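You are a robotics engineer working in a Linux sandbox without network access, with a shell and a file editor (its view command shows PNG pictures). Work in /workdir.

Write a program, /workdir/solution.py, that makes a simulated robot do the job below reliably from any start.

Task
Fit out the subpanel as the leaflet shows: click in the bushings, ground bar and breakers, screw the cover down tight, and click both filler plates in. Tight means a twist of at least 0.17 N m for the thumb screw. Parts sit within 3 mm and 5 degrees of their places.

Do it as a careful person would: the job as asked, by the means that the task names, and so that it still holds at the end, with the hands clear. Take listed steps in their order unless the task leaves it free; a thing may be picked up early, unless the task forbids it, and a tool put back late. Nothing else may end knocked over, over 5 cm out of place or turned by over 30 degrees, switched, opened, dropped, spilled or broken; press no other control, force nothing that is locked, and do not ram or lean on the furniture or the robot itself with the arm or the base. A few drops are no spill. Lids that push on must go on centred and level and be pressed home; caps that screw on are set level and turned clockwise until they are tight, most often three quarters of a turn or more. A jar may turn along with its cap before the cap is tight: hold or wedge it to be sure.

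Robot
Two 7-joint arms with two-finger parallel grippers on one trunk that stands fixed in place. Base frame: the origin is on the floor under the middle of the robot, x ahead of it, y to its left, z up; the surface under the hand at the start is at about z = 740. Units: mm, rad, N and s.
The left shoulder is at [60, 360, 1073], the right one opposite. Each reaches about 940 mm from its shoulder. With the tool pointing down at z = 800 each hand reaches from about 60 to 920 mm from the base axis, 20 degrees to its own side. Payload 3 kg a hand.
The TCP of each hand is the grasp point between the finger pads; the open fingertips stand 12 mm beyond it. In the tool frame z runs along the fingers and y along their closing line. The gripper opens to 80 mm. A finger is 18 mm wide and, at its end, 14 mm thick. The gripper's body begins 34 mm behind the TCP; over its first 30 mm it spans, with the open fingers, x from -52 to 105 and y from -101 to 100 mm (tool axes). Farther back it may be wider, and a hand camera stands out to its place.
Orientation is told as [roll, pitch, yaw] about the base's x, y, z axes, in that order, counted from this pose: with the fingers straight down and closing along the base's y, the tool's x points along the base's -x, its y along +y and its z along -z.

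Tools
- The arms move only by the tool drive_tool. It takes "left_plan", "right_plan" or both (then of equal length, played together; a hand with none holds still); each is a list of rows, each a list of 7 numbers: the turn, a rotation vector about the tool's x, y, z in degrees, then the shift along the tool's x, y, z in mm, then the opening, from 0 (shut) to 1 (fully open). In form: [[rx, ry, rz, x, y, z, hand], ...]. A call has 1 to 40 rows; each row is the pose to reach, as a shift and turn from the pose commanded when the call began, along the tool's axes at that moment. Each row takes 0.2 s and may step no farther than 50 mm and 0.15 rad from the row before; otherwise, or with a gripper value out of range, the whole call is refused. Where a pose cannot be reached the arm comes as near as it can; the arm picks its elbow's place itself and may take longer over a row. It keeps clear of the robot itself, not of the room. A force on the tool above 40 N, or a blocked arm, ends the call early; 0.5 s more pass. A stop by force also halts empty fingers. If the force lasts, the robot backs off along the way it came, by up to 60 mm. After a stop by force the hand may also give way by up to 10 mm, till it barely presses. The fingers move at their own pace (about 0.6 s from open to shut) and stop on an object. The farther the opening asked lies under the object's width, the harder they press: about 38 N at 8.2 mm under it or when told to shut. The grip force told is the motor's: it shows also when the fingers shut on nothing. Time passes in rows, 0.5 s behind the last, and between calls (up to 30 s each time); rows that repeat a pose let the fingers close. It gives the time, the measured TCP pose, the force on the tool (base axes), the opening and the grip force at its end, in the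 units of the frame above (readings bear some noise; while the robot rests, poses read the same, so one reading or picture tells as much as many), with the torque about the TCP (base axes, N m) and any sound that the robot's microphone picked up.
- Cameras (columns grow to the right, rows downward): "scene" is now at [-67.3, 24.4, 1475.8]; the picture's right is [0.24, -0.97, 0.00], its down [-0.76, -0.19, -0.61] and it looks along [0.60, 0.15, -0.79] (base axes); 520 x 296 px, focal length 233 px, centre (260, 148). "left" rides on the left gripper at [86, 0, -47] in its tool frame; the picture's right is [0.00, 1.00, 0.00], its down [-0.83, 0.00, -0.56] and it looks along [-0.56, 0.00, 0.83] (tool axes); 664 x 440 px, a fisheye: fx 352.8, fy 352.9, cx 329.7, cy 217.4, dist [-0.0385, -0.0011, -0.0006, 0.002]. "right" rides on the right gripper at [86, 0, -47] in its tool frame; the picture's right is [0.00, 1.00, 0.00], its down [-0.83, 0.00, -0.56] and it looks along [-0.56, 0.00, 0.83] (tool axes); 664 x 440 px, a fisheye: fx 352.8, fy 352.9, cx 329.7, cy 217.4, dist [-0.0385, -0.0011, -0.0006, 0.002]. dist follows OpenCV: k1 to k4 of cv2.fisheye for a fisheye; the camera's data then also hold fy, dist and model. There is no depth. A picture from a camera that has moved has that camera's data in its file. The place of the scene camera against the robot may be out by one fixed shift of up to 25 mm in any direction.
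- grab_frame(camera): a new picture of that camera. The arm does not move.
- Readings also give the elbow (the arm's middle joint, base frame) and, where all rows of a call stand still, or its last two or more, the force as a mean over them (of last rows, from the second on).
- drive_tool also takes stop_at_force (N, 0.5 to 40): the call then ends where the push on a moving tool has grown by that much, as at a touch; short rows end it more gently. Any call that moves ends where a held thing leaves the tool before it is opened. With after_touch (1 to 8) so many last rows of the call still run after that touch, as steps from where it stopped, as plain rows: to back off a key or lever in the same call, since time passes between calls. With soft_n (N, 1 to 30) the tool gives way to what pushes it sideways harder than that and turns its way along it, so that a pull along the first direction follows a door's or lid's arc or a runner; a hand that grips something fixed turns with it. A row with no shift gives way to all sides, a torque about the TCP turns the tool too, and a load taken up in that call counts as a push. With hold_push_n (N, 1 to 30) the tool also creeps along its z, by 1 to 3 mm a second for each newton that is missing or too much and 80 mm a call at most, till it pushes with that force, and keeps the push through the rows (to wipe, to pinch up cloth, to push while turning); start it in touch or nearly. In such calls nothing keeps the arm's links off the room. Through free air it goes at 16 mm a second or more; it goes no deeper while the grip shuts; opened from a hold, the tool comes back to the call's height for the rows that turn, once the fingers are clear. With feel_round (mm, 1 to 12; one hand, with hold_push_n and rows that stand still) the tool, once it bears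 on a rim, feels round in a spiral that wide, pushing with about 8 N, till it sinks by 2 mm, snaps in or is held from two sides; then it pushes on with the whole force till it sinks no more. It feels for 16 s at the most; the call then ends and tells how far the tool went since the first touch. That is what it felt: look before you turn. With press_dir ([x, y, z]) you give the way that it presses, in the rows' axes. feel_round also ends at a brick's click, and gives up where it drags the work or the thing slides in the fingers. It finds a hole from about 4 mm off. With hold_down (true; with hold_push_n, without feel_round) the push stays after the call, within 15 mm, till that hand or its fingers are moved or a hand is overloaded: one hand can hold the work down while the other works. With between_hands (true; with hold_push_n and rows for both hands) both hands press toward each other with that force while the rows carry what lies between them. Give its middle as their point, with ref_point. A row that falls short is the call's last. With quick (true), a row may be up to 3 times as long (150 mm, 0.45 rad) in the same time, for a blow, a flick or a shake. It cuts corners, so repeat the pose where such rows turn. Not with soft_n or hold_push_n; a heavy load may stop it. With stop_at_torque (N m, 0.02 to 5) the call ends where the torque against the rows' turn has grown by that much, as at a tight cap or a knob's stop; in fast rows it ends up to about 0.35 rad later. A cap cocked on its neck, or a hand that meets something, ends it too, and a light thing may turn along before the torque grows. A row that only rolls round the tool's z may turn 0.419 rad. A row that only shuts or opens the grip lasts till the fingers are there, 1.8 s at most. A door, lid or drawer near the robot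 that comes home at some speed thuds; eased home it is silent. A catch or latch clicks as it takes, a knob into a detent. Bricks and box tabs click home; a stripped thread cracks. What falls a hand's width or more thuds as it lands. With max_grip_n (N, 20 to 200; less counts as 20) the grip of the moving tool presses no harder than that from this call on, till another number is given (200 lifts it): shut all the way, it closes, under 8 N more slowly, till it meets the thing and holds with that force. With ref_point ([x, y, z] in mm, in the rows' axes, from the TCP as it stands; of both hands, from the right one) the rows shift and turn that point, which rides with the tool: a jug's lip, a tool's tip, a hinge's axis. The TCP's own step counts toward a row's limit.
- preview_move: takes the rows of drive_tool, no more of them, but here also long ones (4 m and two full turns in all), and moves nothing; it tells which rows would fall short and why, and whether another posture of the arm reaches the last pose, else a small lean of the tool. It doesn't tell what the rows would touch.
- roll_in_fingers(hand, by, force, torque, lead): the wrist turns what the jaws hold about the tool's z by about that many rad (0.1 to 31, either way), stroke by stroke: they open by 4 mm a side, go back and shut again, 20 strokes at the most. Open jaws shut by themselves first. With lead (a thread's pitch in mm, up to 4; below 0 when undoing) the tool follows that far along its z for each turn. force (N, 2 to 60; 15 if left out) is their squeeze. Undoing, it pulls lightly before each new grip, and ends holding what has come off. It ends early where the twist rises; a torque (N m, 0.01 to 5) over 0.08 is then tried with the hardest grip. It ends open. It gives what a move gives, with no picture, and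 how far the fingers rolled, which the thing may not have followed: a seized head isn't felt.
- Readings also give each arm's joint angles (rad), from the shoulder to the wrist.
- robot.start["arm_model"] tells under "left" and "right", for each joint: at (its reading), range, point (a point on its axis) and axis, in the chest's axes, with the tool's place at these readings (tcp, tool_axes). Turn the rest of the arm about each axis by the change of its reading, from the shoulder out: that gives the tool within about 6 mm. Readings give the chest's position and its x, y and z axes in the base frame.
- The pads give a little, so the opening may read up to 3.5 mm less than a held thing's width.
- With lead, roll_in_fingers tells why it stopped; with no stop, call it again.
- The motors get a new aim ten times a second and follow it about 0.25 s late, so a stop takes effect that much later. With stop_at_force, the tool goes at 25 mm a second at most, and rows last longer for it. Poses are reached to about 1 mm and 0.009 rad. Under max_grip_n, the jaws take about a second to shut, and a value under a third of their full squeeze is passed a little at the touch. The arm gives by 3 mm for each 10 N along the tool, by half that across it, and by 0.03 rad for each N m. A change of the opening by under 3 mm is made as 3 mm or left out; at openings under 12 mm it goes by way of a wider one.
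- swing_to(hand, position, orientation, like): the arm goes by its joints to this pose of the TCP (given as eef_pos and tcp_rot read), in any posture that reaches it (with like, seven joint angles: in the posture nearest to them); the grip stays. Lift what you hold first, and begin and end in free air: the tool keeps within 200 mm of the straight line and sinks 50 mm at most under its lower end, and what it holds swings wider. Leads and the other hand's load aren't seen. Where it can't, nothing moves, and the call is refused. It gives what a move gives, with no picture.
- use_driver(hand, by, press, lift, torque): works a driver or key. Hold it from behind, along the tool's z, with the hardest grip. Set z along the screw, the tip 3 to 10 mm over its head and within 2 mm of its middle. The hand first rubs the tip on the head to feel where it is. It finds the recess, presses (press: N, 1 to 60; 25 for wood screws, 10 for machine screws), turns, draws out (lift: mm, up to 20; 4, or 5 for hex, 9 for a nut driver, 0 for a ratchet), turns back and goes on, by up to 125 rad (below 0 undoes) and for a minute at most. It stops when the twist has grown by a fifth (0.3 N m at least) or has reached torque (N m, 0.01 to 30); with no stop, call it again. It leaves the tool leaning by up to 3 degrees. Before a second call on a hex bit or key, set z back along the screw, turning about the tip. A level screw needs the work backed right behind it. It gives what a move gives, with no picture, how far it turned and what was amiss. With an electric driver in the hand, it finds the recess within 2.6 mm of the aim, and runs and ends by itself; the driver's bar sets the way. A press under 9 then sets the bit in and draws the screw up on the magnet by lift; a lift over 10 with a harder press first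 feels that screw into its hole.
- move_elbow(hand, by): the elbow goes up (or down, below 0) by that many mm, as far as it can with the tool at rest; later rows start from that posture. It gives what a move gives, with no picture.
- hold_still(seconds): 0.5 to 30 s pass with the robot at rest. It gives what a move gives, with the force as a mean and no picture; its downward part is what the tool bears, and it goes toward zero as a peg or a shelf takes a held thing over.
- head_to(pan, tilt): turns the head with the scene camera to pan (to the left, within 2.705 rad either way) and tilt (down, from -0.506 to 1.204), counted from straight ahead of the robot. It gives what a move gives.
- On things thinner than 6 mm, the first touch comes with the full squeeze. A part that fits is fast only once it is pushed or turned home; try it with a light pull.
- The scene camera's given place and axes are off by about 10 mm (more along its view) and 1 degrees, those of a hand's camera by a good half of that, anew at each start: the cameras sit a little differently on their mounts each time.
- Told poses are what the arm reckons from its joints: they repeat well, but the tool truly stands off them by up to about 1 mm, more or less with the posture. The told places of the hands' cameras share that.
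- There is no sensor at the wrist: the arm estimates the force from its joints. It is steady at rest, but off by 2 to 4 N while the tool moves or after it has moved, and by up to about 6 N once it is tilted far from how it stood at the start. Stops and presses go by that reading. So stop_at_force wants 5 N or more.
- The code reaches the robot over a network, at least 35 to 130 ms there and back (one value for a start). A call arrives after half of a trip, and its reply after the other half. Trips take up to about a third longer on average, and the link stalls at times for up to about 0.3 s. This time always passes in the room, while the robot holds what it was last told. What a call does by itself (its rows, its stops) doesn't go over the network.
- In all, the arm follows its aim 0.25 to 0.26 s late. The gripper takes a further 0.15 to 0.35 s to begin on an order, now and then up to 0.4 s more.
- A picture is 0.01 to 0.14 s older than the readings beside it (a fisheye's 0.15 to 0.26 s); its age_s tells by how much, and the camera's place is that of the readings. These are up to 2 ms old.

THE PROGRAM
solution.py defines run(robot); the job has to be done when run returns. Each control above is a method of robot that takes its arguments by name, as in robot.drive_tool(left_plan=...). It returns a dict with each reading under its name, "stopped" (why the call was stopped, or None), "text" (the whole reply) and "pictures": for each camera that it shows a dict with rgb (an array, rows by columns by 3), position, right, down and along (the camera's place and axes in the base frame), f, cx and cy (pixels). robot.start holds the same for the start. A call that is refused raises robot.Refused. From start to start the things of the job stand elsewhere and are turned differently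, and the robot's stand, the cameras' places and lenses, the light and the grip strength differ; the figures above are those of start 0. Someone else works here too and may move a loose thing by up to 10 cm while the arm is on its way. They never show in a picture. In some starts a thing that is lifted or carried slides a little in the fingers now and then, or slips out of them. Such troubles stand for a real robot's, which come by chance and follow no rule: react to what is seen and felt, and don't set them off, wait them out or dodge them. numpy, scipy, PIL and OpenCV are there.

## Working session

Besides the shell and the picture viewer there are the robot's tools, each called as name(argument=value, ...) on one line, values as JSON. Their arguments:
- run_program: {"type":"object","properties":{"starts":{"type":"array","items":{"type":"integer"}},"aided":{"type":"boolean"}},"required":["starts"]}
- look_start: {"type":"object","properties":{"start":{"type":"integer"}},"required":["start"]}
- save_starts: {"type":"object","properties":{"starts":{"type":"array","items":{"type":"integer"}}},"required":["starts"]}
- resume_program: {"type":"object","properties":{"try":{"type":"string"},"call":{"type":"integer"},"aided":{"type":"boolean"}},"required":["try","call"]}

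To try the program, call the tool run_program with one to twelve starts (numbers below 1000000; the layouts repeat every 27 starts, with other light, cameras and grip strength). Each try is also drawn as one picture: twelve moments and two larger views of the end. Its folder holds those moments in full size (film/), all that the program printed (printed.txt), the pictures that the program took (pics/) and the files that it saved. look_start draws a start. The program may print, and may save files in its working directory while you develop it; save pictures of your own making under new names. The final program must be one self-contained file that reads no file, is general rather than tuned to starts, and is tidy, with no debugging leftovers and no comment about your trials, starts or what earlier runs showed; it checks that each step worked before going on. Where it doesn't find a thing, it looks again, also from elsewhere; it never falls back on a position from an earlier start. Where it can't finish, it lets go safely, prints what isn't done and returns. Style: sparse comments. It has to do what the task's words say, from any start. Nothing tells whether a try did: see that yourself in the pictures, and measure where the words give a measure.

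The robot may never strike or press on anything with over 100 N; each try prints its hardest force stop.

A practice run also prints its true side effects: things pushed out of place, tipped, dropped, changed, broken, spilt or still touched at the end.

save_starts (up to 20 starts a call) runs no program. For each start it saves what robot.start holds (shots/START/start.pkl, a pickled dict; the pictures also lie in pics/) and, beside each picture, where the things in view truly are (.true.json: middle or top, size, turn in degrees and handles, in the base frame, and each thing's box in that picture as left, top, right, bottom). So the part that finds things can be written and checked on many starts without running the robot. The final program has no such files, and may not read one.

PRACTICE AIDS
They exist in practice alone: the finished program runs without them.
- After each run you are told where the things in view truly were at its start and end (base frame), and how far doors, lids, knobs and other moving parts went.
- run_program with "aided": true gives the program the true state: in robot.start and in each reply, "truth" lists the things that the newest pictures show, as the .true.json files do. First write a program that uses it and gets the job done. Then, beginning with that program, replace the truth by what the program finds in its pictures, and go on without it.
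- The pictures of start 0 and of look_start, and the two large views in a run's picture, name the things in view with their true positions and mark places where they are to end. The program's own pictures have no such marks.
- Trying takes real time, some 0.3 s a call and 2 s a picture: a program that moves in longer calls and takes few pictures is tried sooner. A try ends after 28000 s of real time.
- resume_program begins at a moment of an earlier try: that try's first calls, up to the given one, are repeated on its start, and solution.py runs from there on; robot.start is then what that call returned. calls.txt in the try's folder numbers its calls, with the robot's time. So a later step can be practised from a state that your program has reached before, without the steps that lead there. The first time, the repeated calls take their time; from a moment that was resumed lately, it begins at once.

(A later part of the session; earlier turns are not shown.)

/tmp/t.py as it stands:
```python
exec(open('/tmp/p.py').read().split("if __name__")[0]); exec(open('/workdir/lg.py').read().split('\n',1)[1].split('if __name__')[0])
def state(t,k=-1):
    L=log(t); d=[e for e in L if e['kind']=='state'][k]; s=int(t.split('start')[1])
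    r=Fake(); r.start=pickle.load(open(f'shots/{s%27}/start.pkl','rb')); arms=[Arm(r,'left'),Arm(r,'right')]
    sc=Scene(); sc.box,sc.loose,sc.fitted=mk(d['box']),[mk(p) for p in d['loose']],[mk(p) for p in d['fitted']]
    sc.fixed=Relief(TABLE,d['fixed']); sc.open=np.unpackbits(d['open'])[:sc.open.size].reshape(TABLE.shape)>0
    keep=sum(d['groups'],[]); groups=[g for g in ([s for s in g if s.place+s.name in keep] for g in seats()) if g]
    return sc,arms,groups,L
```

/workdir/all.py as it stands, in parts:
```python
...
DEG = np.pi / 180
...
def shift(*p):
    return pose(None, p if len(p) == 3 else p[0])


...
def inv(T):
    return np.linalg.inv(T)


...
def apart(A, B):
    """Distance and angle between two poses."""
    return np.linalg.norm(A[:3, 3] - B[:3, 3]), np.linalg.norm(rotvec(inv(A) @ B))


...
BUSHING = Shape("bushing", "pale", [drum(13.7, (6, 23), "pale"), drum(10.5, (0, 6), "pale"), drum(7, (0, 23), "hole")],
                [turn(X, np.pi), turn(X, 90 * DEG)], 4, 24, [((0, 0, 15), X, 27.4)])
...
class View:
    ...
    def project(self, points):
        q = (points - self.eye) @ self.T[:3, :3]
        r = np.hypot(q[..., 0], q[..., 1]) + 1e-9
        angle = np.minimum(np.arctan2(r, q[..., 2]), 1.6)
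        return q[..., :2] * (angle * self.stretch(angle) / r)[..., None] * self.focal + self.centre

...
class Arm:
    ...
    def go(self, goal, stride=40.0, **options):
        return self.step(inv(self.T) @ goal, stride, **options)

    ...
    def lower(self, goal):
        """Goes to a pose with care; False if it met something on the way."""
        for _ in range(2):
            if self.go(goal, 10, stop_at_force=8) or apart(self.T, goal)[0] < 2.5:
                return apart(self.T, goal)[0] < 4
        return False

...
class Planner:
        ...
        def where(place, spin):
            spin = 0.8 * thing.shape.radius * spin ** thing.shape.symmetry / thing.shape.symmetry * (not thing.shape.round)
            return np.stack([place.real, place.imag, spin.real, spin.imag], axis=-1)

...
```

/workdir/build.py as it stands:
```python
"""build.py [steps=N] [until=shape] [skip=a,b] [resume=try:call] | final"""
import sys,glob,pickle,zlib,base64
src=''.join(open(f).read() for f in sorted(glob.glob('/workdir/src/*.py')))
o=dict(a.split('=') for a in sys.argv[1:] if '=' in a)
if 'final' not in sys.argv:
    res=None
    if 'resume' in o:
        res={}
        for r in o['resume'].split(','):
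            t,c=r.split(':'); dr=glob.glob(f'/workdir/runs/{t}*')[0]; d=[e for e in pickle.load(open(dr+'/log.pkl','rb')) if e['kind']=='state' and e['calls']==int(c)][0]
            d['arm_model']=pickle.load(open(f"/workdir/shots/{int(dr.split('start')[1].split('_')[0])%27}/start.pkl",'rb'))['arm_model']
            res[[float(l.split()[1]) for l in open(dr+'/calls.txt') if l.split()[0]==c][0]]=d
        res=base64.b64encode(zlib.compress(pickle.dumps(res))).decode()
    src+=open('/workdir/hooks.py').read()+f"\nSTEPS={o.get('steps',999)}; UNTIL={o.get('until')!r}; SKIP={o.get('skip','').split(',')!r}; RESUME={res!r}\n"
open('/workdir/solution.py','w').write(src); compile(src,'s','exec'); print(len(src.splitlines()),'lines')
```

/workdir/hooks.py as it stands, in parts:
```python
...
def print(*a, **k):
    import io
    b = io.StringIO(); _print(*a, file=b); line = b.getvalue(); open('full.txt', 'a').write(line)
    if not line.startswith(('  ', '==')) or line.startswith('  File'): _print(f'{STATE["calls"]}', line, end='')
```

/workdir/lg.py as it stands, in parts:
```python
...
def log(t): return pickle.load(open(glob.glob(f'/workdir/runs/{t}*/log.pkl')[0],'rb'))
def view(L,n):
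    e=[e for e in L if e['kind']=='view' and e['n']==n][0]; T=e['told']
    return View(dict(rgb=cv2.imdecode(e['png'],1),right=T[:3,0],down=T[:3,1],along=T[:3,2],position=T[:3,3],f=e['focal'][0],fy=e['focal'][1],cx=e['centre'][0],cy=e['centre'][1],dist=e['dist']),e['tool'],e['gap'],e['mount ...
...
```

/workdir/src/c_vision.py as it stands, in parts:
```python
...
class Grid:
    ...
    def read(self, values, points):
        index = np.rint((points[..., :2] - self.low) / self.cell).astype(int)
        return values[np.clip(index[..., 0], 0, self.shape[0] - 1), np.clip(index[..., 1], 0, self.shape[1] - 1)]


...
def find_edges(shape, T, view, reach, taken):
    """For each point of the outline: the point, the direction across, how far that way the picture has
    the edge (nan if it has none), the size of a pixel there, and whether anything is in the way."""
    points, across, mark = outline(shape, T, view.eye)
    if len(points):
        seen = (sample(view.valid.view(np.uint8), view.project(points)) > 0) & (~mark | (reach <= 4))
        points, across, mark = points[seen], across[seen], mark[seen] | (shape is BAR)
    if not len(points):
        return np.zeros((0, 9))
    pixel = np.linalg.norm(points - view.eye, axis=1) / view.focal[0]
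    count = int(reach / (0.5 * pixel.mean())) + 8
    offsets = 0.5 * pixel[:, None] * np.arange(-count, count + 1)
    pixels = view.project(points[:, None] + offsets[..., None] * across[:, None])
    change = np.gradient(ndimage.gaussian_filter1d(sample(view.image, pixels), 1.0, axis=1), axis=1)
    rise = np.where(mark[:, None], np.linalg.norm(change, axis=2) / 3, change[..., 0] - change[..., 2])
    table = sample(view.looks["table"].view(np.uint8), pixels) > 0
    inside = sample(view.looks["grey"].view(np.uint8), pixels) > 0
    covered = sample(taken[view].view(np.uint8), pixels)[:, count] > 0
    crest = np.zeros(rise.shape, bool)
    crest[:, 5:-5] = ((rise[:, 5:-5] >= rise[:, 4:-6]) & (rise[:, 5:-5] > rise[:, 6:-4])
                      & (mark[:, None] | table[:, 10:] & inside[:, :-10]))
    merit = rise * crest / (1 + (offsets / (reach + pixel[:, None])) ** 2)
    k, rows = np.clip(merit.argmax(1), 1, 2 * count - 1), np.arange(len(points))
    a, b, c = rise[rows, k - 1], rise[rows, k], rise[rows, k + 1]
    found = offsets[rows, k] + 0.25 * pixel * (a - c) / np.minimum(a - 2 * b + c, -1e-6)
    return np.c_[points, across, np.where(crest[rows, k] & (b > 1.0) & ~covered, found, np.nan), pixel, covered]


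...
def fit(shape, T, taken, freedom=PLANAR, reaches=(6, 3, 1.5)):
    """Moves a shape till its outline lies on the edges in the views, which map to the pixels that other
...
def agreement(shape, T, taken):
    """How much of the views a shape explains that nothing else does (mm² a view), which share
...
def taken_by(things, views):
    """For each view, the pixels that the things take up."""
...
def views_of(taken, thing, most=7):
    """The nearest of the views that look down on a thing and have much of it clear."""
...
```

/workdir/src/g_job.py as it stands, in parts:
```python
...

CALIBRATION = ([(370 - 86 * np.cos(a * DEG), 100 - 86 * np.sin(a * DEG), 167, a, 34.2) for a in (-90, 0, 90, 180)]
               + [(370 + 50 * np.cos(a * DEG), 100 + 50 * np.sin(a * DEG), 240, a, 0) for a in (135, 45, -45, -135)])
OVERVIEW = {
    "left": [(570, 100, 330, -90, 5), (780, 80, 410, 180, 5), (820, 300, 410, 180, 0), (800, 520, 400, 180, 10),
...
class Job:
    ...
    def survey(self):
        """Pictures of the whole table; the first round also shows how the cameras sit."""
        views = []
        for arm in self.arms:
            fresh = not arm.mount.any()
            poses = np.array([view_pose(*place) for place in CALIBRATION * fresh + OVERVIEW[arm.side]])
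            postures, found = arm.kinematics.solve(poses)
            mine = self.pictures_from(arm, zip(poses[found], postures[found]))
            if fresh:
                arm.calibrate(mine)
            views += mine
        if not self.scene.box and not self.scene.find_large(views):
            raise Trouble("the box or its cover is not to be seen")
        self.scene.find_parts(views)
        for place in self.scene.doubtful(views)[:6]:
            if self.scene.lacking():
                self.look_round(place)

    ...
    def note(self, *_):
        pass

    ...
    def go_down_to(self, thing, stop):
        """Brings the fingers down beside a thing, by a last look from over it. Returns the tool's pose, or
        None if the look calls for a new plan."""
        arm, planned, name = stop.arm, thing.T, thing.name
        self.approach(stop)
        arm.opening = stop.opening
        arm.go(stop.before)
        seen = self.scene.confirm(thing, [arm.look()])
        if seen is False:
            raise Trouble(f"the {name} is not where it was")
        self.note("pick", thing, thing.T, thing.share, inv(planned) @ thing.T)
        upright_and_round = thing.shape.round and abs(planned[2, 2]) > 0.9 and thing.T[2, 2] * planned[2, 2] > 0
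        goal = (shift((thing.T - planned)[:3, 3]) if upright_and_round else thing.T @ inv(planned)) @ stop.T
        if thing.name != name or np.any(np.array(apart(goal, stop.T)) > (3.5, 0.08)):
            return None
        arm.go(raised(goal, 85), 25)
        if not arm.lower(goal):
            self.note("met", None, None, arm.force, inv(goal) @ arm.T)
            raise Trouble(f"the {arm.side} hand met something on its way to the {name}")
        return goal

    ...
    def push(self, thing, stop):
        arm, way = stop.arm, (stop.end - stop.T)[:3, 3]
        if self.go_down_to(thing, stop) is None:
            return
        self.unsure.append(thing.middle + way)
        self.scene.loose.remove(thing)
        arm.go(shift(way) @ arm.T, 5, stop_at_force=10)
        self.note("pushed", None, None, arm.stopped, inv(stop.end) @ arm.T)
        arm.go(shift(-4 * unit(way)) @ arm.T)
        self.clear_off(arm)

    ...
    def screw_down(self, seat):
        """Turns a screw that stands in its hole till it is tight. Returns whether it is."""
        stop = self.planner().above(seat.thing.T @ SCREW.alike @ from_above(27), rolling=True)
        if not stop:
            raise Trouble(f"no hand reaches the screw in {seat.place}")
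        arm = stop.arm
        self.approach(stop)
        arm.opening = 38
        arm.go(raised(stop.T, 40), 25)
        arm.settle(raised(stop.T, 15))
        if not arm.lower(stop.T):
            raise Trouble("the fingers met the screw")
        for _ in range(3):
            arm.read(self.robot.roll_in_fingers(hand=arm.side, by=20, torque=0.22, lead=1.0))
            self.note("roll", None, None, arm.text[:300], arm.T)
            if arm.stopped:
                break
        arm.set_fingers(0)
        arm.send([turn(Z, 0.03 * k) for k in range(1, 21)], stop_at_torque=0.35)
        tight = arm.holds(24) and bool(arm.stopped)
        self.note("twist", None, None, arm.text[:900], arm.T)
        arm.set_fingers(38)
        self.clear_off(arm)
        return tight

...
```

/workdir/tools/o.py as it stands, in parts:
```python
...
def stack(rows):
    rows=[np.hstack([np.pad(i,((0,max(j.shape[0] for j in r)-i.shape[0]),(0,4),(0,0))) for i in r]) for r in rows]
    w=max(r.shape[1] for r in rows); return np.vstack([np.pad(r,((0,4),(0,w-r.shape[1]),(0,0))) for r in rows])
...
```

```bash
cd /workdir && python - <<'E'
import re
p='src/c_vision.py'; s=open(p).read()
s=s.replace("""    rise = np.where(mark[:, None], np.linalg.norm(change, axis=2) / 3, change[..., 0] - change[..., 2])
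""","""    toward_table = np.array([1, 0, -1]) - 0.12 * (shape.look == "pale")
    rise = np.where(mark[:, None], np.linalg.norm(change, axis=2) / 3, change @ toward_table)
""")
open(p,'w').write(s)
p='src/g_job.py'; s=open(p).read()
s=s.replace("""CALIBRATION = ([(370 - 86 * np.cos(a * DEG), 100 - 86 * np.sin(a * DEG), 167, a, 34.2) for a in (-90, 0, 90, 180)]
               + [(370 + 50 * np.cos(a * DEG), 100 + 50 * np.sin(a * DEG), 240, a, 0) for a in (135, 45, -45, -135)])
""","""CALIBRATION = {
    side: [(370 - 86 * np.cos(a * DEG), y - 86 * np.sin(a * DEG), 167, a, 34.2) for a in (-90, 0, 90, 180)]
    + [(370 + 50 * np.cos(a * DEG), y + 50 * np.sin(a * DEG), 240, a, 0) for a in (135, 45, -45, -135)]
    for side, y in (("left", 100), ("right", 30))}
""").replace("CALIBRATION * fresh","CALIBRATION[arm.side] * fresh")
open(p,'w').write(s)
E
cat > /tmp/a.py <<'E'
exec(open('/tmp/t.py').read())
sc,arms,groups,L=state('028_start100',0)
vs=[view(L,n) for n in range(31,36)]
for t in sc.loose:
    if t.shape is BUSHING:
        print(t.middle, t.share)
        for n0,n1 in ((31,36),(1,31),(100,101)):
            vs=[view(L,n) for n in range(n0,n1)]
            seen=views_of(taken_by([u for u in sc.things if u is not t],vs),t)
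            if seen:
                T,sh=fit(t.shape,t.T,seen,reaches=(6,4,2.5,1.5)); print('  ',n0,len(seen),round(sh,2),(T-t.T)[:3,3],agreement(t.shape,T,seen))
E
export OMP_NUM_THREADS=1 OPENBLAS_NUM_THREADS=1; python /tmp/a.py
```

```text
[ 933.16 -248.35  751.5 ] 0.6237623762376238
   31 5 0.96 [-0.11 -0.12  0.  ] (np.float64(437.1440458107654), np.float64(0.9398377288567797), np.float64(0.009697245156733926))
   1 7 0.08 [-0.65 -0.18  0.  ] (np.float64(-178.67546080227632), np.float64(0.4476755246188964), np.float64(0.4160661495999412))
[ 502.12 -221.17  751.5 ] 0.837037037037037
   31 1 0.92 [0.26 0.29 0.  ] (np.float64(221.4378283948982), np.float64(0.9192825074688951), np.float64(0.00896860982896483))
   1 7 0.16 [1.2  1.21 0.  ] (np.float64(-75.27681547643513), np.float64(0.5143049932403952), np.float64(0.338965073397898))
[ 712.78 -431.64  751.5 ] 0.6157894736842106
   31 5 0.93 [0.76 0.42 0.  ] (np.float64(385.2119852449801), np.float64(0.9617806966265741), np.float64(0.0024238740536786495))
   1 7 0.17 [0.35 0.27 0.  ] (np.float64(-116.3372767877656), np.float64(0.4794614891614398), np.float64(0.36452495388037676))
   100 1 1.0 [0.37 0.2  0.  ] (np.float64(477.7066890895104), np.float64(0.9971056419129767), np.float64(0.0))
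[ 819.21 -293.5   751.5 ] 0.4666666666666667
   31 5 0.96 [1.41 0.05 0.  ] (np.float64(472.1279337522956), np.float64(0.9799260044013343), np.float64(0.0007714046858106193))
   1 7 0.2 [-0.56 -0.48  0.  ] (np.float64(-40.55260033117367), np.float64(0.5204218697096962), np.float64(0.312376972799535))
   100 1 1.0 [ 0.64 -0.65  0.  ] (np.float64(426.44101203365403), np.float64(0.9391025620674239), np.float64(0.007478632462425447))
```

```bash
cd /workdir && python - <<'E'
p='src/g_job.py'; s=open(p).read()
s=s.replace("""        if not arm.lower(goal):
            self.note("met", None, None, arm.force, inv(goal) @ arm.T)
            raise""","""        if not arm.lower(goal) and (stop.end is None or apart(arm.T, goal)[0] > 6):
            self.note("met", None, None, arm.force, inv(goal) @ arm.T)
            raise""")
s=s.replace("""        arm.go(shift(way) @ arm.T, 5, stop_at_force=10)
""","""        if arm.stopped:
            arm.rise(1.5)
        arm.go(shift(way) @ arm.T, 5, stop_at_force=10)
""")
open(p,'w').write(s)
E
python build.py; export OMP_NUM_THREADS=1 OPENBLAS_NUM_THREADS=1; mkdir -p /tmp/detbak; cp /tmp/det*.pkl /tmp/detbak/; (nohup python /tmp/d.py $(seq 27 53) > /tmp/d.out 2>&1 &)
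```

```text
2401 lines
```

run_program(starts=[83,90,93,100])

```text
start 83: the program ran to its end; ended at 6129 s after 3399 calls; force stops 1, the hardest at 40 N; side effects: none; picture: runs/029_start83/film.png
truly, at the start (base frame, mm): panel cover middle [556.0, 416.0, 759.0], turned -170.0 degrees; cable bushing middle [806.0, -492.0, 751.0], turned -42.0 degrees; cable bushing middle [799.0, -413.0, 751.0], turned -86.0 degrees; cable bushing middle [742.0, -480.0, 751.0], turned -91.0 degrees; ground bar middle [749.0, 173.0, 745.0], turned -56.0 degrees; fifty amp breaker middle [589.0, -450.0, 759.0], turned 114.0 degrees; thirty amp breaker middle [582.0, -254.0, 759.0], turned 28.0 degrees; twenty amp breaker middle [761.0, -232.0, 749.0], turned -171.0 degrees; ground fault breaker middle [754.0, -41.0, 749.0], turned -143.0 degrees; fifteen amp breaker middle [718.0, -386.0, 749.0], turned 13.0 degrees; twenty amp breaker middle [711.0, -272.0, 749.0], turned 63.0 degrees; ground fault breaker middle [393.0, -117.0, 749.0], turned -56.0 degrees; fifteen amp breaker middle [364.0, -353.0, 749.0], turned -9.0 degrees; thumb screw middle [736.0, -324.0, 755.0], turned 149.0 degrees; thumb screw middle [878.0, -392.0, 755.0], turned -170.0 degrees; thumb screw middle [633.0, -342.0, 755.0], turned -130.0 degrees
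truly, at the end (base frame, mm): panel cover middle [590.0, 30.0, 820.0], turned -90.0 degrees; fifty amp breaker middle [590.0, 125.0, 799.0], turned -90.0 degrees; thirty amp breaker middle [590.0, 87.0, 799.0], turned -90.0 degrees; twenty amp breaker middle [590.0, 59.0, 799.0], turned -90.0 degrees; ground fault breaker middle [590.0, -18.0, 799.0], turned -90.0 degrees; fifteen amp breaker middle [590.0, -37.0, 799.0], turned -90.0 degrees; twenty amp breaker middle [590.0, 1.0, 799.0], turned -90.0 degrees; ground fault breaker middle [590.0, 39.0, 799.0], turned -90.0 degrees; fifteen amp breaker middle [590.0, 21.0, 799.0], turned -90.0 degrees; thumb screw middle [673.0, -113.0, 813.0], turned 138.0 degrees; thumb screw middle [507.0, 173.0, 813.0], turned 138.0 degrees; thumb screw middle [507.0, -113.0, 813.0], turned -152.0 degrees; thumb screw middle [673.0, 173.0, 813.0], turned 57.0 degrees; filler plate middle [794.0, -128.0, 751.0], turned 180.0 degrees
1019 the thumb screw is not fast in corner 4
3398 not done: thumb screw in corner 4
3398 not done: filler plate in slot 11
3398 not done: filler plate in slot 12
3398 END call 3398 t 6128.7 wall 4695

start 90: the program ran to its end; ended at 4459 s after 2337 calls; force stops 9, the hardest at 44 N; side effects: none; picture: runs/029_start90/film.png
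truly, at the start (base frame, mm): panel cover middle [484.0, 366.0, 759.0], turned -22.0 degrees; cable bushing middle [741.0, -135.0, 751.0], turned -91.0 degrees; cable bushing middle [800.0, -201.0, 751.0], turned -107.0 degrees; cable bushing middle [471.0, -421.0, 751.0], turned 128.0 degrees; cable bushing middle [709.0, -454.0, 751.0], turned -42.0 degrees; ground bar middle [559.0, 172.0, 745.0], turned 171.0 degrees; fifty amp breaker middle [474.0, -539.0, 759.0], turned 178.0 degrees; thirty amp breaker middle [418.0, -115.0, 759.0], turned -39.0 degrees; twenty amp breaker middle [633.0, -505.0, 749.0], turned -75.0 degrees; ground fault breaker middle [733.0, -333.0, 749.0], turned -100.0 degrees; fifteen amp breaker middle [562.0, -278.0, 749.0], turned 9.0 degrees; twenty amp breaker middle [458.0, -333.0, 749.0], turned -11.0 degrees; ground fault breaker middle [424.0, -226.0, 749.0], turned -102.0 degrees; fifteen amp breaker middle [586.0, -404.0, 749.0], turned -24.0 degrees; thumb screw middle [817.0, -49.0, 755.0], turned -69.0 degrees; thumb screw middle [716.0, -204.0, 755.0], turned 128.0 degrees
truly, at the end (base frame, mm): panel cover middle [591.0, -19.0, 820.0], turned -90.0 degrees; fifty amp breaker middle [590.0, 75.0, 799.0], turned -90.0 degrees; thirty amp breaker middle [590.0, 37.0, 799.0], turned -90.0 degrees; twenty amp breaker middle [590.0, 8.0, 799.0], turned -90.0 degrees; ground fault breaker middle [590.0, -10.0, 799.0], turned -90.0 degrees; fifteen amp breaker middle [590.0, -86.0, 799.0], turned -90.0 degrees; twenty amp breaker middle [590.0, -48.0, 799.0], turned -90.0 degrees; ground fault breaker middle [590.0, -68.0, 799.0], turned -90.0 degrees; fifteen amp breaker middle [590.0, -29.0, 799.0], turned -91.0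 degrees; thumb screw middle [507.0, -163.0, 813.0], turned 175.0 degrees; thumb screw middle [673.0, 123.0, 813.0], turned 132.0 degrees; thumb screw middle [507.0, 123.0, 813.0], turned -32.0 degrees; thumb screw middle [673.0, -163.0, 813.0], turned 19.0 degrees; filler plate middle [712.0, 42.0, 751.0], turned -153.0 degrees; filler plate middle [591.0, -105.0, 816.0], turned 90.0 degrees
394 the right hand did not get hold of the orange double breaker
738 the yellow breaker slipped out of the left hand
778 the yellow breaker slipped out of the left hand
786 the yellow breaker met something on its way down
791 the yellow breaker met something on its way down
797 the yellow breaker met something on its way down
800 the yellow breaker slipped out of the left hand
898 the blue breaker slipped out of the right hand
1249 the blue breaker is not fast in slot 10
1277 the filler plate is not fast in slot 11
1303 the yellow breaker is not fast in slot 9
1332 the red breaker is not fast in slot 8
1361 the blue breaker is not fast in slot 7
1390 the yellow breaker is not fast in slot 6
1419 the red breaker is not fast in slot 5
1445 the green double breaker is not fast in slot 3
1477 the orange double breaker is not fast in slot 1
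2337 not done: orange double breaker in slot 1
2337 not done: green double breaker in slot 3
2337 not done: red breaker in slot 5
2337 not done: yellow breaker in slot 6
2337 not done: blue breaker in slot 7
2337 not done: red breaker in slot 8
2337 not done: yellow breaker in slot 9
2337 not done: blue breaker in slot 10
2337 not done: filler plate in slot 11
2337 not done: filler plate in slot 12
2337 END call 2337 t 4459.1 wall 3327

start 93: the program ran to its end; ended at 6143 s after 3859 calls; force stops 0; side effects: none; picture: runs/029_start93/film.png
truly, at the start (base frame, mm): panel cover middle [761.0, 423.0, 759.0], turned -176.0 degrees; cable bushing middle [521.0, -270.0, 751.0], turned -57.0 degrees; cable bushing middle [813.0, -90.0, 751.0], turned 102.0 degrees; cable bushing middle [525.0, -188.0, 751.0], turned -161.0 degrees; cable bushing middle [682.0, -263.0, 751.0], turned 161.0 degrees; ground bar middle [716.0, 8.0, 745.0], turned 109.0 degrees; fifty amp breaker middle [681.0, -342.0, 759.0], turned -89.0 degrees; thirty amp breaker middle [423.0, -61.0, 759.0], turned -3.0 degrees; twenty amp breaker middle [646.0, -480.0, 749.0], turned -36.0 degrees; ground fault breaker middle [909.0, -189.0, 749.0], turned 90.0 degrees; fifteen amp breaker middle [539.0, -426.0, 749.0], turned 104.0 degrees; twenty amp breaker middle [768.0, -493.0, 749.0], turned -22.0 degrees; ground fault breaker middle [419.0, -343.0, 749.0], turned -173.0 degrees; fifteen amp breaker middle [718.0, -137.0, 749.0], turned -145.0 degrees; thumb screw middle [449.0, -199.0, 755.0], turned 172.0 degrees; thumb screw middle [878.0, -255.0, 755.0], turned -30.0 degrees
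truly, at the end (base frame, mm): panel cover middle [761.0, 423.0, 759.0], turned -176.0 degrees; cable bushing middle [661.0, 120.0, 756.0], turned -160.0 degrees; cable bushing middle [661.0, 60.0, 756.0], turned 103.0 degrees; cable bushing middle [661.0, 0.0, 756.0], turned 114.0 degrees; cable bushing middle [661.0, -60.0, 756.0], turned -22.0 degrees; ground bar middle [515.0, 30.0, 759.0], turned 90.0 degrees; fifty amp breaker middle [435.0, 3.0, 773.0], turned -84.0 degrees; thirty amp breaker middle [423.0, -70.0, 759.0], turned -23.0 degrees; twenty amp breaker middle [646.0, -480.0, 749.0], turned -36.0 degrees; ground fault breaker middle [909.0, -189.0, 749.0], turned 90.0 degrees; fifteen amp breaker middle [539.0, -426.0, 749.0], turned 104.0 degrees; twenty amp breaker middle [768.0, -493.0, 749.0], turned -22.0 degrees; ground fault breaker middle [419.0, -343.0, 749.0], turned -173.0 degrees; fifteen amp breaker middle [340.0, 191.0, 749.0], turned -101.0 degrees; thumb screw middle [449.0, -199.0, 755.0], turned 172.0 degrees; thumb screw middle [878.0, -255.0, 755.0], turned -30.0 degrees
108 the bushing slipped out of the right hand
436 the ground bar slipped out of the left hand
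565 the orange double breaker slipped out of the right hand
3859 not done: orange double breaker in slot 1
3859 not done: green double breaker in slot 3
3859 not done: red breaker in slot 5
3859 not done: yellow breaker in slot 6
3859 not done: blue breaker in slot 7
3859 not done: red breaker in slot 8
3859 not done: yellow breaker in slot 9
3859 not done: blue breaker in slot 10
3859 not done: cover in the box
3859 not done: thumb screw in corner 1
3859 not done: thumb screw in corner 2
3859 not done: thumb screw in corner 3
3859 not done: thumb screw in corner 4
3859 not done: filler plate in slot 11
3859 not done: filler plate in slot 12
3859 END call 3859 t 6142.6 wall 5038

start 100: the program ran to its end; ended at 3587 s after 2074 calls; force stops 10, the hardest at 46 N; side effects: none; picture: runs/029_start100/film.png
truly, at the start (base frame, mm): panel cover middle [565.0, 431.0, 759.0], turned 138.0 degrees; cable bushing middle [502.0, -221.0, 751.0], turned 55.0 degrees; cable bushing middle [820.0, -293.0, 751.0], turned 79.0 degrees; cable bushing middle [933.0, -247.0, 751.0], turned 172.0 degrees; cable bushing middle [713.0, -431.0, 751.0], turned -130.0 degrees; ground bar middle [793.0, 236.0, 748.0], turned -80.0 degrees; fifty amp breaker middle [607.0, -356.0, 759.0], turned 36.0 degrees; thirty amp breaker middle [433.0, -130.0, 759.0], turned 170.0 degrees; twenty amp breaker middle [587.0, -510.0, 749.0], turned 13.0 degrees; ground fault breaker middle [668.0, -203.0, 749.0], turned -71.0 degrees; fifteen amp breaker middle [726.0, -503.0, 749.0], turned 110.0 degrees; twenty amp breaker middle [490.0, -336.0, 749.0], turned -170.0 degrees; ground fault breaker middle [778.0, -168.0, 749.0], turned 114.0 degrees; fifteen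 amp breaker middle [711.0, -267.0, 749.0], turned 109.0 degrees; thumb screw middle [906.0, -342.0, 755.0], turned -11.0 degrees; thumb screw middle [615.0, -143.0, 755.0], turned 23.0 degrees
truly, at the end (base frame, mm): panel cover middle [565.0, 431.0, 759.0], turned 138.0 degrees; cable bushing middle [711.0, 0.0, 756.0], turned -82.0 degrees; cable bushing middle [711.0, 120.0, 756.0], turned 56.0 degrees; fifty amp breaker middle [640.0, 125.0, 799.0], turned -90.0 degrees; thirty amp breaker middle [640.0, 87.0, 799.0], turned -90.0 degrees; twenty amp breaker middle [640.0, 58.0, 799.0], turned -90.0 degrees; ground fault breaker middle [668.0, -203.0, 749.0], turned -71.0 degrees; fifteen amp breaker middle [640.0, 21.0, 799.0], turned -90.0 degrees; twenty amp breaker middle [640.0, 2.0, 799.0], turned -90.0 degrees; ground fault breaker middle [640.0, 40.0, 799.0], turned -90.0 degrees; fifteen amp breaker middle [400.0, 9.0, 749.0], turned 77.0 degrees; thumb screw middle [906.0, -342.0, 755.0], turned -11.0 degrees; thumb screw middle [615.0, -143.0, 755.0], turned 23.0 degrees; thumb screw middle [797.0, -245.0, 755.0], turned -79.0 degrees; thumb screw middle [808.0, -389.0, 755.0], turned 98.0 degrees; filler plate middle [842.0, -87.0, 751.0], turned -40.0 degrees
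640 the red breaker is not fast in slot 8
665 the blue breaker is not fast in slot 7
694 the yellow breaker is not fast in slot 6
723 the red breaker is not fast in slot 5
755 the green double breaker is not fast in slot 3
787 the orange double breaker is not fast in slot 1
2074 not done: orange double breaker in slot 1
2074 not done: green double breaker in slot 3
2074 not done: red breaker in slot 5
2074 not done: yellow breaker in slot 6
2074 not done: blue breaker in slot 7
2074 not done: red breaker in slot 8
2074 not done: yellow breaker in slot 9
2074 not done: blue breaker in slot 10
2074 not done: cover in the box
2074 not done: thumb screw in corner 1
2074 not done: thumb screw in corner 2
2074 not done: thumb screw in corner 3
2074 not done: thumb screw in corner 4
2074 not done: filler plate in slot 11
2074 not done: filler plate in slot 12
2074 END call 2074 t 3586.6 wall 2880
```

```bash
cd /workdir; cat /tmp/d.out | cut -c1-200 | head -40; cat > f.sh <<'E'
#!/bin/bash
# f.sh run from to
grep -v -E '^  File|^    [a-z~^]|^ *~' /workdir/runs/$1*/full.txt | awk -v a=$2 -v b=$3 '{ if (match($0,/^ *\[[0-9]+/)) {c=substr($0,RSTART,RLENGTH); gsub(/[^0-9]/,"",c); c=c+0} else if ($1=="==") c=$3+0; if (c>=a && c<=b) print }' | cut -c1-${4:-150}
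E
chmod +x f.sh; ./f.sh 029_start100 560 700
```

```text
   32 thumb screw 0 [ 840. -167.  758.] [ 0.03 -0.    1.  ] 0.84 ('thumb screw', array([-0.36, -1.88, -2.67])) 
   33 yellow breaker 2 [ 703. -159.  752.] [ 1.   -0.02 -0.02] 0.74 ('ground fault', array([0.64, 1.51, 2.86])) 
   33 blue breaker 1 [ 884. -261.  749.] [-1. -0.  0.] 0.53 ('fifteen amp ', array([0.84, 3.77, 0.  ])) 
   33 bushing 0 [ 879. -381.  754.] [0.02 0.   1.  ] 0.86 ('cable bushin', array([1.13, 2.78, 3.03])) 
   47 ground bar 1 [763. 156. 745.] [0. 1. 0.] 0.69 ('ground bar', array([ 3.73, -0.07,  0.  ])) 
   48 thumb screw 0 [ 841. -177.  758.] [0.02 0.01 1.  ] 0.84  
   53 thumb screw 0 [ 800. -175.  759.] [ 0.02 -0.01  1.  ] 0.95 ('thumb screw', array([ 0.04, -0.13, -1.87])) 
   [573|51] feel 1.1 [0.7 0.6 1.1] [0. 0. 0.]
      [574] drive_tool heard: snap 
   [574|51] press True [11.   0.4 80.5]
== call 579 t=1037 wall=921 red breaker
  pick red breaker left [ 466. -333.  758.] tilt 30 w 42 
   [583|52] pick 0.76 [-0.  -0.3  1.3] [-0. -0.  0.]
  put_down  left [379. 160. 798.] tilt 60 w 42 
   [593|52] down 2.24 [ 1.8 -0.3 -1.4] [ 0.1 -0.   0.1]
== call 596 t=1068 wall=940 red breaker
  pick red breaker right [368. 160. 794.] tilt 0 w 42 
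   [603|53] pick 0.82 [-1.5  0.6  0. ] [  -0.    0. -180.]
== call 603 t=1081 wall=947 red breaker
  pick red breaker right [374. 159. 794.] tilt 0 w 42 
   [607|54] pick 0.91 [-1.2  0.2  0. ] [-0.  -0.   0.4]
  install  right [640.  -1. 821.] tilt 0 w 42 slot 8
   [623|54] feel 4.2 [0.3 1.1 4.2] [0. 0. 0.]
      [624] drive_tool heard: pop 
      [624] drive_tool stopped in row 2 (right hand): it sank and bears again, or is held from two sides 
   [624|54] round 1.4 [-1.5  1.4  1.4] [0. 0. 0.]
      [625] drive_tool heard: snap 
   [625|54] press True [29.8  1.2 80.9]
   [635|54] touch 2.9 [28.3  0.6 93.9]
   [636|54] press False [28.4  1.  93.9]
      [637] drive_tool stopped in row 14 (right hand): the force on the tool passed its limit at 44 N (the readings are from after the stop) 
   [637|54] press False [28.2  2.1 93.8]
the red breaker is not fast in slot 8
   [655|59] look ['red breaker'] [639.6   1.4 799. ] [0. 0. 0.]
   [661|59] touch 2.6 [ 9.2 -0.1 93.6]
      [662] drive_tool heard: snap 
   [662|59] press True [ 9.8  0.3 94. ]
the blue breaker is not fast in slot 7
   [683|64] look ['red breaker', 'blue breaker'] [639.6  20.4 799. ] [0. 0. 0.]
   [689|64] touch 5.2 [-8.9  0.8 96.2]
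   [690|64] press False [-9.2  2.  96. ]
      [691] drive_tool stopped in row 14 (left hand): the force on the tool passed its limit at 43 N (the readings are from after the stop) 
   [691|64] press False [-8.9  3.4 96.1]
the yellow breaker is not fast in slot 6
```

```bash
cd /workdir && ./f.sh 029_start83 880 1100 700 | cut -c1-700 | grep -v -E "pick|install|==" | head -40
```

```text
   [885|81] touch 0.2 [119.9  75.5  83.2]
   [893|81] touch 0.2 [120.6 -74.8  83.2]
   [916|82] feel 6.0 [-0.6 -0.2  6. ] [0. 0. 0.]
      [917] drive_tool stopped in row 2 (right hand): it sank and bears again, or is held from two sides 
   [917|82] round 2.0 [-1.1 -0.8  2. ] [0. 0. 0.]
   [928|82] roll time: 1684.5
left_eef_pos: [300.0, 680.1, 1079.9]
left_tcp_rot: [-0.002, 0.0, 0.003]
left_wrist_force: [1.0, 1.0, -0.2]
left_mean force: [1.1, 0.98, 0.1]
left_wrist_torque: [-0.05, -0.01, -0.08]
left_finger_gap: 0.0
left_grip_force: 23.4
left_joint angles: [-0.892, -0.459, -0.033, 2.513, -0.016, 1.0 [142.4 -83.   95. ]
   [929|82] roll time: 1746.5
left_eef_pos: [300.0, 680.2, 1079.9]
left_tcp_rot: [-0.002, 0.0, 0.003]
left_wrist_force: [0.7, 0.9, 0.1]
left_mean force: [0.64, 1.08, 0.28]
left_wrist_torque: [-0.06, 0.0, 0.05]
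left_finger_gap: 0.0
left_grip_force: 23.6
left_joint angles: [-0.89, -0.459, -0.035, 2.513, -0.017, 1.087, [142.3 -83.2  92.9]
      [930] roll_in_fingers stopped: the twist at the wrist rose to the torque asked for [ 506.4 -113.1  832.7]
   [930|82] roll time: 1770.9
left_eef_pos: [300.0, 680.2, 1079.9]
left_tcp_rot: [-0.002, 0.0, 0.003]
left_wrist_force: [-0.6, 1.3, -0.6]
left_mean force: [-0.61, 1.46, -0.51]
left_wrist_torque: [-0.14, -0.16, -0.01]
left_finger_gap: 0.0
left_grip_force: 23.5
left_joint angles: [-0.89, -0.459, -0.035, 2.513, -0.017, [142.5 -83.5  92.7]
      [932] drive_tool stopped in row 3 (right hand): the torque grew by the amount asked 
   [932|82] twist time: 1773.0
left_eef_pos: [299.9, 680.2, 1079.9]
left_tcp_rot: [-0.002, 0.0, 0.003]
left_wrist_force: [-0.5, 1.5, -0.4]
left_wrist_torque: [-0.16, -0.15, 0.0]
left_finger_gap: 0.0
```

```bash
cd /workdir && ./f.sh 029_start83 932 1030 200 | grep -E "^ *\[|^=|^the|^  [a-z]" | cut -c1-150; grep -A22 "\[101[0-9]|.*twist" runs/029_start83/full.txt | cut -c1-200 | tail -14; sed -n 1005,1020p runs/029_start83/calls.txt | cut -c1-220
```

```text
      [932] drive_tool stopped in row 3 (right hand): the torque grew by the amount asked 
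   [932|82] twist time: 1773.0
== call 935 t=1777 wall=1411 thumb screw
  pick thumb screw left [ 440. -228.  772.] tilt 0 w 24 
   [942|83] pick 1.0 [-0.3  0.5  0. ] [0. 0. 0.]
  install  left [673. 173. 834.] tilt 0 w 24 corner 1
   [956|83] feel 3.9 [0.3 0.7 3.9] [0. 0. 0.]
   [968|83] roll time: 1897.4
   [969|83] roll time: 1959.3
      [970] roll_in_fingers stopped: the twist at the wrist rose to the torque asked for [672.9 172.9 831. ]
   [970|83] roll time: 1982.6
      [972] drive_tool stopped in row 9 (left hand): the torque grew by the amount asked 
   [972|83] twist time: 1987.2
== call 975 t=1991 wall=1549 thumb screw
  pick thumb screw right [ 874. -393.  768.] tilt 7 w 24 
   [982|84] pick 1.0 [-0.2  0.1  0. ] [ 0.   0.  -0.3]
  install  right [510. 176. 829.] tilt 7 w 24 corner 4
   [998|84] feel 1.9 [-0.1 -0.   1.9] [0. 0. 0.]
   [1012|84] roll time: 2113.4
   [1013|84] roll time: 2175.0
      [1014] roll_in_fingers stopped: the twist at the wrist rose to the torque asked for [507.2 173.2 833. ]
   [1014|84] roll time: 2198.3
   [1016|84] twist time: 2206.4
the thumb screw is not fast in corner 4
right_eef_pos: [300.2, -680.1, 1079.9]
right_tcp_rot: [0.0, 0.002, 0.0]
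right_wrist_force: [-0.1, 0.8, -0.5]
right_wrist_torque: [-0.02, -0.04, 0.25]
right_finger_gap: 30.0
right_grip_force: 0.0
right_joint angles: [-0.89, -0.459, -0.033, 2.513, -0.019, 1.087, -0.911]
right_elbow: [15.9, -309.9, 1392.9]
left joints allow a turn about the tool's z of: [1.396, -5.76]
chest position: [0.0, 0.0, 1072.8]
chest axes: [[1.0, 0.0, 0.0], [0.0, 1.0, 0.0], [0.0, 0.0, 1.0]]
head pan, tilt: [0.161, 0.941]
stops so far: 1, the hardest at 40 N [-143.5  -82.7   93. ]
the thumb screw is not fast in corner 4
1005 2041.3 s swing_to
1006 2044.4 s swing_to
1007 2045.7 s drive_tool
1008 2046.5 s drive_tool
1009 2047.3 s drive_tool
1010 2048.0 s drive_tool
1011 2049.2 s drive_tool
1012 2113.4 s roll_in_fingers
1013 2175.0 s roll_in_fingers
1014 2198.3 s roll_in_fingers
1015 2199.4 s drive_tool
1016 2206.4 s drive_tool
1017 2207.4 s drive_tool
1018 2208.9 s drive_tool
1019 2210.1 s drive_tool
1020 2212.4 s swing_to
```

```bash
cd /workdir && ./f.sh 029_start93 270 800 | head -90
```

```text
   [272|42] feel 0.7 [0.2 0.  0.7] [0. 0. 0.]
   [280|42] touch 1.0 [90.6 71.9 40.5]
      [281] drive_tool heard: snap 
   [281|42] press True [90.6 72.1 39.5]
== call 284 t=474 wall=464 ground bar
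  push ground bar left [715. 119. 767.] tilt 19 w 0.0 (np.int64(80), array([  3.6, -63.9,   0. ]))
   [288|43] pick 0.6 [0.3 0.  0.5] [0.  0.1 0. ]
   [291|43] pushed None [-0.9  0.1  0.5] [ 0.1  0.2 -0. ]
   [314|48] look [] [721.7 -55.2 745. ] [0. 0. 0.]
== call 314 t=525 wall=514 ground bar
  push ground bar right [710. -74. 758.] tilt 16 w 0.0 (np.int64(0), array([31.9, -2.9,  0. ]))
   [318|49] pick 0.56 [0.6 0.  0.8] [ 0.  -0.1 -0. ]
   [321|49] pushed None [-1.  -0.2 -0.8] [ 0.2 -0.1  0. ]
   [341|54] look [] [755.4 -51.1 745. ] [0. 0. 0.]
== call 341 t=568 wall=546 ground bar
  push ground bar left [721.  41. 758.] tilt 12 w 0.0 (np.int64(24), array([ -7.3, -39.3,   0. ]))
   [348|55] pick 0.56 [0.5 0.  0.5] [0. 0. 0.]
   [351|55] pushed None [ 0.2 -0.1 -0.1] [-0.   0.1 -0.4]
   [374|60] look ['yellow breaker'] [740.2 -80.7 745. ] [0. 0. 0.]
== call 374 t=630 wall=591 ground bar
  pick blue breaker right [ 736. -173.  755.] tilt 0 w 41 
   [378|61] pick 0.79 [ 0.  -0.1 -0. ] [-0.2 -0.  -0. ]
  put_down  right [374. 185. 755.] tilt 0 w 41 
   [388|61] down -0.3 [-0.  -1.2  0.3] [-0.1 -0.2 -0.3]
== call 391 t=666 wall=622 ground bar
  pick ground bar right [768. -88. 756.] tilt 7 w 16 
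   [395|62] pick 0.56 [0.  0.  0.6] [0. 0. 0.]
  pass_over  left [451. -64. 937.] tilt 45 w 10 
  put_down  left [501. 329. 757.] tilt 0 w 10 
   [424|62] down 1.87 [-0.1  0.  -1.9] [-0.   0.6  0.1]
== call 427 t=729 wall=678 ground bar
  pick ground bar left [460. 340. 760.] tilt 0 w 10 
   [431|63] pick 0.99 [-2.9 -0.3  0. ] [-0.  -0.  -0.2]
      [436] drive_tool stopped in row 4 (left hand): the held thing left the tool 
the ground bar slipped out of the left hand
   [454|68] look ['yellow breaker'] [462.7 339.8 853.1] [0. 0. 0.]
== call 454 t=763 wall=703 ground bar
  pick ground bar left [484. 324. 756.] tilt 7 w 16 
   [458|69] pick 0.56 [-0.2 -0.   0.6] [ 0.  -0.2 -0. ]
  pass_over  right [406.  78. 970.] tilt 22 w 10 
  put_down  right [418. 340. 755.] tilt 0 w 10 
   [483|69] down 0.51 [-0.5  0.  -0.5] [ 0.1  0.1 -0. ]
== call 486 t=819 wall=749 ground bar
  pick ground bar left [468. 340. 760.] tilt 0 w 10 
   [494|70] pick 0.91 [-1.4 -0.6  0. ] [ 0. -0. -0.]
  install  left [519.  38. 770.] tilt 12 w 10 its clips
   [509|70] feel 3.52 [0.3 0.  3.5] [0. 0. 0.]
   [529|70] touch 1.3 [  0.9 -72.5  40.3]
      [530] drive_tool heard: snap 
   [530|70] press True [  0.7 -72.9  39.4]
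== call 533 t=895 wall=797 orange double breaker
  pick orange double breaker right [ 675. -364.  761.] tilt 15 w 42.0 
   [539|71] pick 0.81 [ 0.   0.4 -0.2] [-0.1  0.  -0. ]
  put_down  right [311.  12. 794.] tilt 74 w 42.0 
   [550|71] down 1.4 [1.5 0.2 0.1] [-0.   0.1 -0.3]
== call 553 t=935 wall=829 orange double breaker
  pick orange double breaker right [310.  10. 794.] tilt 0 w 42.0 
   [558|72] pick 0.92 [-0.4 -0.2  0. ] [ 0.  -0.  -0.1]
  install  right [591. 125. 820.] tilt 0 w 42.0 slot 1
      [565] swing_to heard: thud [406.8  88.8 973.2]
      [565] swing_to stopped (right hand): the held thing left the tool [406.8  88.8 973.2]
the orange double breaker slipped out of the right hand
   [584|77] look ['orange double breaker', 'yellow breaker'] [406.3  85.7 973.5] [0. 0. 0.]
   [652|99] look ['orange double breaker'] [449.9   0.4 740. ] [0. 0. 0.]
   [670|104] look ['orange double breaker'] [670.8 196.6 740. ] [0. 0. 0.]
   [738|126] look ['orange double breaker'] [450.2   0.9 740. ] [0. 0. 0.]
   [756|131] look ['orange double breaker'] [671.3 196.6 740. ] [0. 0. 0.]
```

```bash
cd /workdir && cat lg.py; cat /tmp/o.py | head -40; ls runs/029_start93/ runs/029_start93/pics | head -20
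```

```text
exec(open('/tmp/o.py').read())
def log(t): return pickle.load(open(glob.glob(f'/workdir/runs/{t}*/log.pkl')[0],'rb'))
def view(L,n):
    e=[e for e in L if e['kind']=='view' and e['n']==n][0]; T=e['told']
    return View(dict(rgb=cv2.imdecode(e['png'],1),right=T[:3,0],down=T[:3,1],along=T[:3,2],position=T[:3,3],f=e['focal'][0],fy=e['focal'][1],cx=e['centre'][0],cy=e['centre'][1],dist=e['dist']),e['tool'],e['gap'],e['mount'])
def fits(L,n): return [e for e in L if e['kind']=='fit' and e['n']==n]
def mk(p): return Thing(SH[p[0]],p[1],p[2],p[3])
if __name__=='__main__' and len(sys.argv)>2 and sys.argv[0].endswith('lg.py'):
    L=log(sys.argv[1]); ims=[]
    for n in map(int,sys.argv[2:]):
        v=view(L,n); im=draw(v,[Thing(SH[e['shape']],e['T']) for e in fits(L,n)]); cv2.putText(im,str(n),(5,20),0,0.6,(0,255,255),2); ims.append(im)
    cv2.imwrite('/tmp/a.png',stack([ims[k:k+2] for k in range(0,len(ims),2)]))
exec(open('/workdir/dev.py').read())
def ortho(v,T,xr,yr,sc=5,step=10):
    xs=np.arange(*xr,1/sc); ys=np.arange(*yr,1/sc)[::-1]
    P=np.dstack([*np.meshgrid(xs,ys),np.zeros((len(ys),len(xs)))])
    im=np.ascontiguousarray(sample((255*(v.rgb/255.)**0.7).astype(np.uint8),v.project(apply(T,P)))[...,::-1])
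    for x in range(int(np.ceil(xr[0]/step))*step,xr[1],step):
        u=int((x-xr[0])*sc); cv2.line(im,(u,0),(u,7),(0,255,255),1); cv2.line(im,(u,im.shape[0]-7),(u,im.shape[0]),(0,255,255),1); cv2.putText(im,str(x),(u+1,17),0,0.3,(0,255,255))
        for y in range(int(np.ceil(yr[0]/step))*step,yr[1],step): cv2.circle(im,(u,int((yr[1]-y)*sc)-1),1,(255,255,0),-1)
    for y in range(int(np.ceil(yr[0]/step))*step,yr[1],step): cv2.putText(im,str(y),(0,int((yr[1]-y)*sc)+2),0,0.3,(0,255,255))
    return im
def stack(rows):
    rows=[np.hstack([np.pad(i,((0,max(j.shape[0] for j in r)-i.shape[0]),(0,4),(0,0))) for i in r]) for r in rows]
    w=max(r.shape[1] for r in rows); return np.vstack([np.pad(r,((0,4),(0,w-r.shape[1]),(0,0))) for r in rows])
SH={s.name:s for s in PARTS+[BOX,COVER]}
def dets(s): return [Thing(SH[n],T,c) for n,c,T in pickle.load(open(f'/tmp/det{s}.pkl','rb'))]
def views(s):
    vs,tr=loaded(glob.glob(f'runs/01[6-9]_start{s}/survey.pkl')[0]); return vs['left']+vs['right']
runs/029_start93/:
calls.txt
film
film.png
full.txt
log.pkl
pics
printed.txt
solution.py

runs/029_start93/pics:
000_left.json
000_left.png
000_right.json
000_right.png
000_scene.json
000_scene.png
005_left.json
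005_left.png
009_left.json
```

```bash
cd /workdir && cat > /tmp/a.py <<'E'
exec(open('/tmp/t.py').read())
L=log('029_start93')
def crop(v,p,r=70,s=3):
    u=v.project(np.array(p,float)); im=cv2.getRectSubPix(np.ascontiguousarray((255*(v.rgb/255.)**0.7).astype(np.uint8)[...,::-1]),(2*r,2*r),tuple(map(float,u))); return cv2.resize(im,None,fx=s,fy=s,interpolation=cv2.INTER_CUBIC)
ims=[crop(view(L,n),(435,3,773),100,2) for n in (100,101,102,103,104,74)]
L2=log('029_start100')
print([(e['n'],e['shape']) for e in L2 if e['kind']=='fit'][-14:])
cv2.imwrite('/tmp/a.png',stack([ims[:3],ims[3:]]))
E
python /tmp/a.py
```

```text
[(41, 'double breaker'), (42, 'double breaker'), (43, 'breaker'), (44, 'breaker'), (45, 'breaker'), (46, 'breaker'), (47, 'breaker'), (48, 'breaker'), (49, 'breaker'), (50, 'breaker'), (51, 'breaker'), (52, 'breaker'), (53, 'breaker'), (54, 'breaker')]
```

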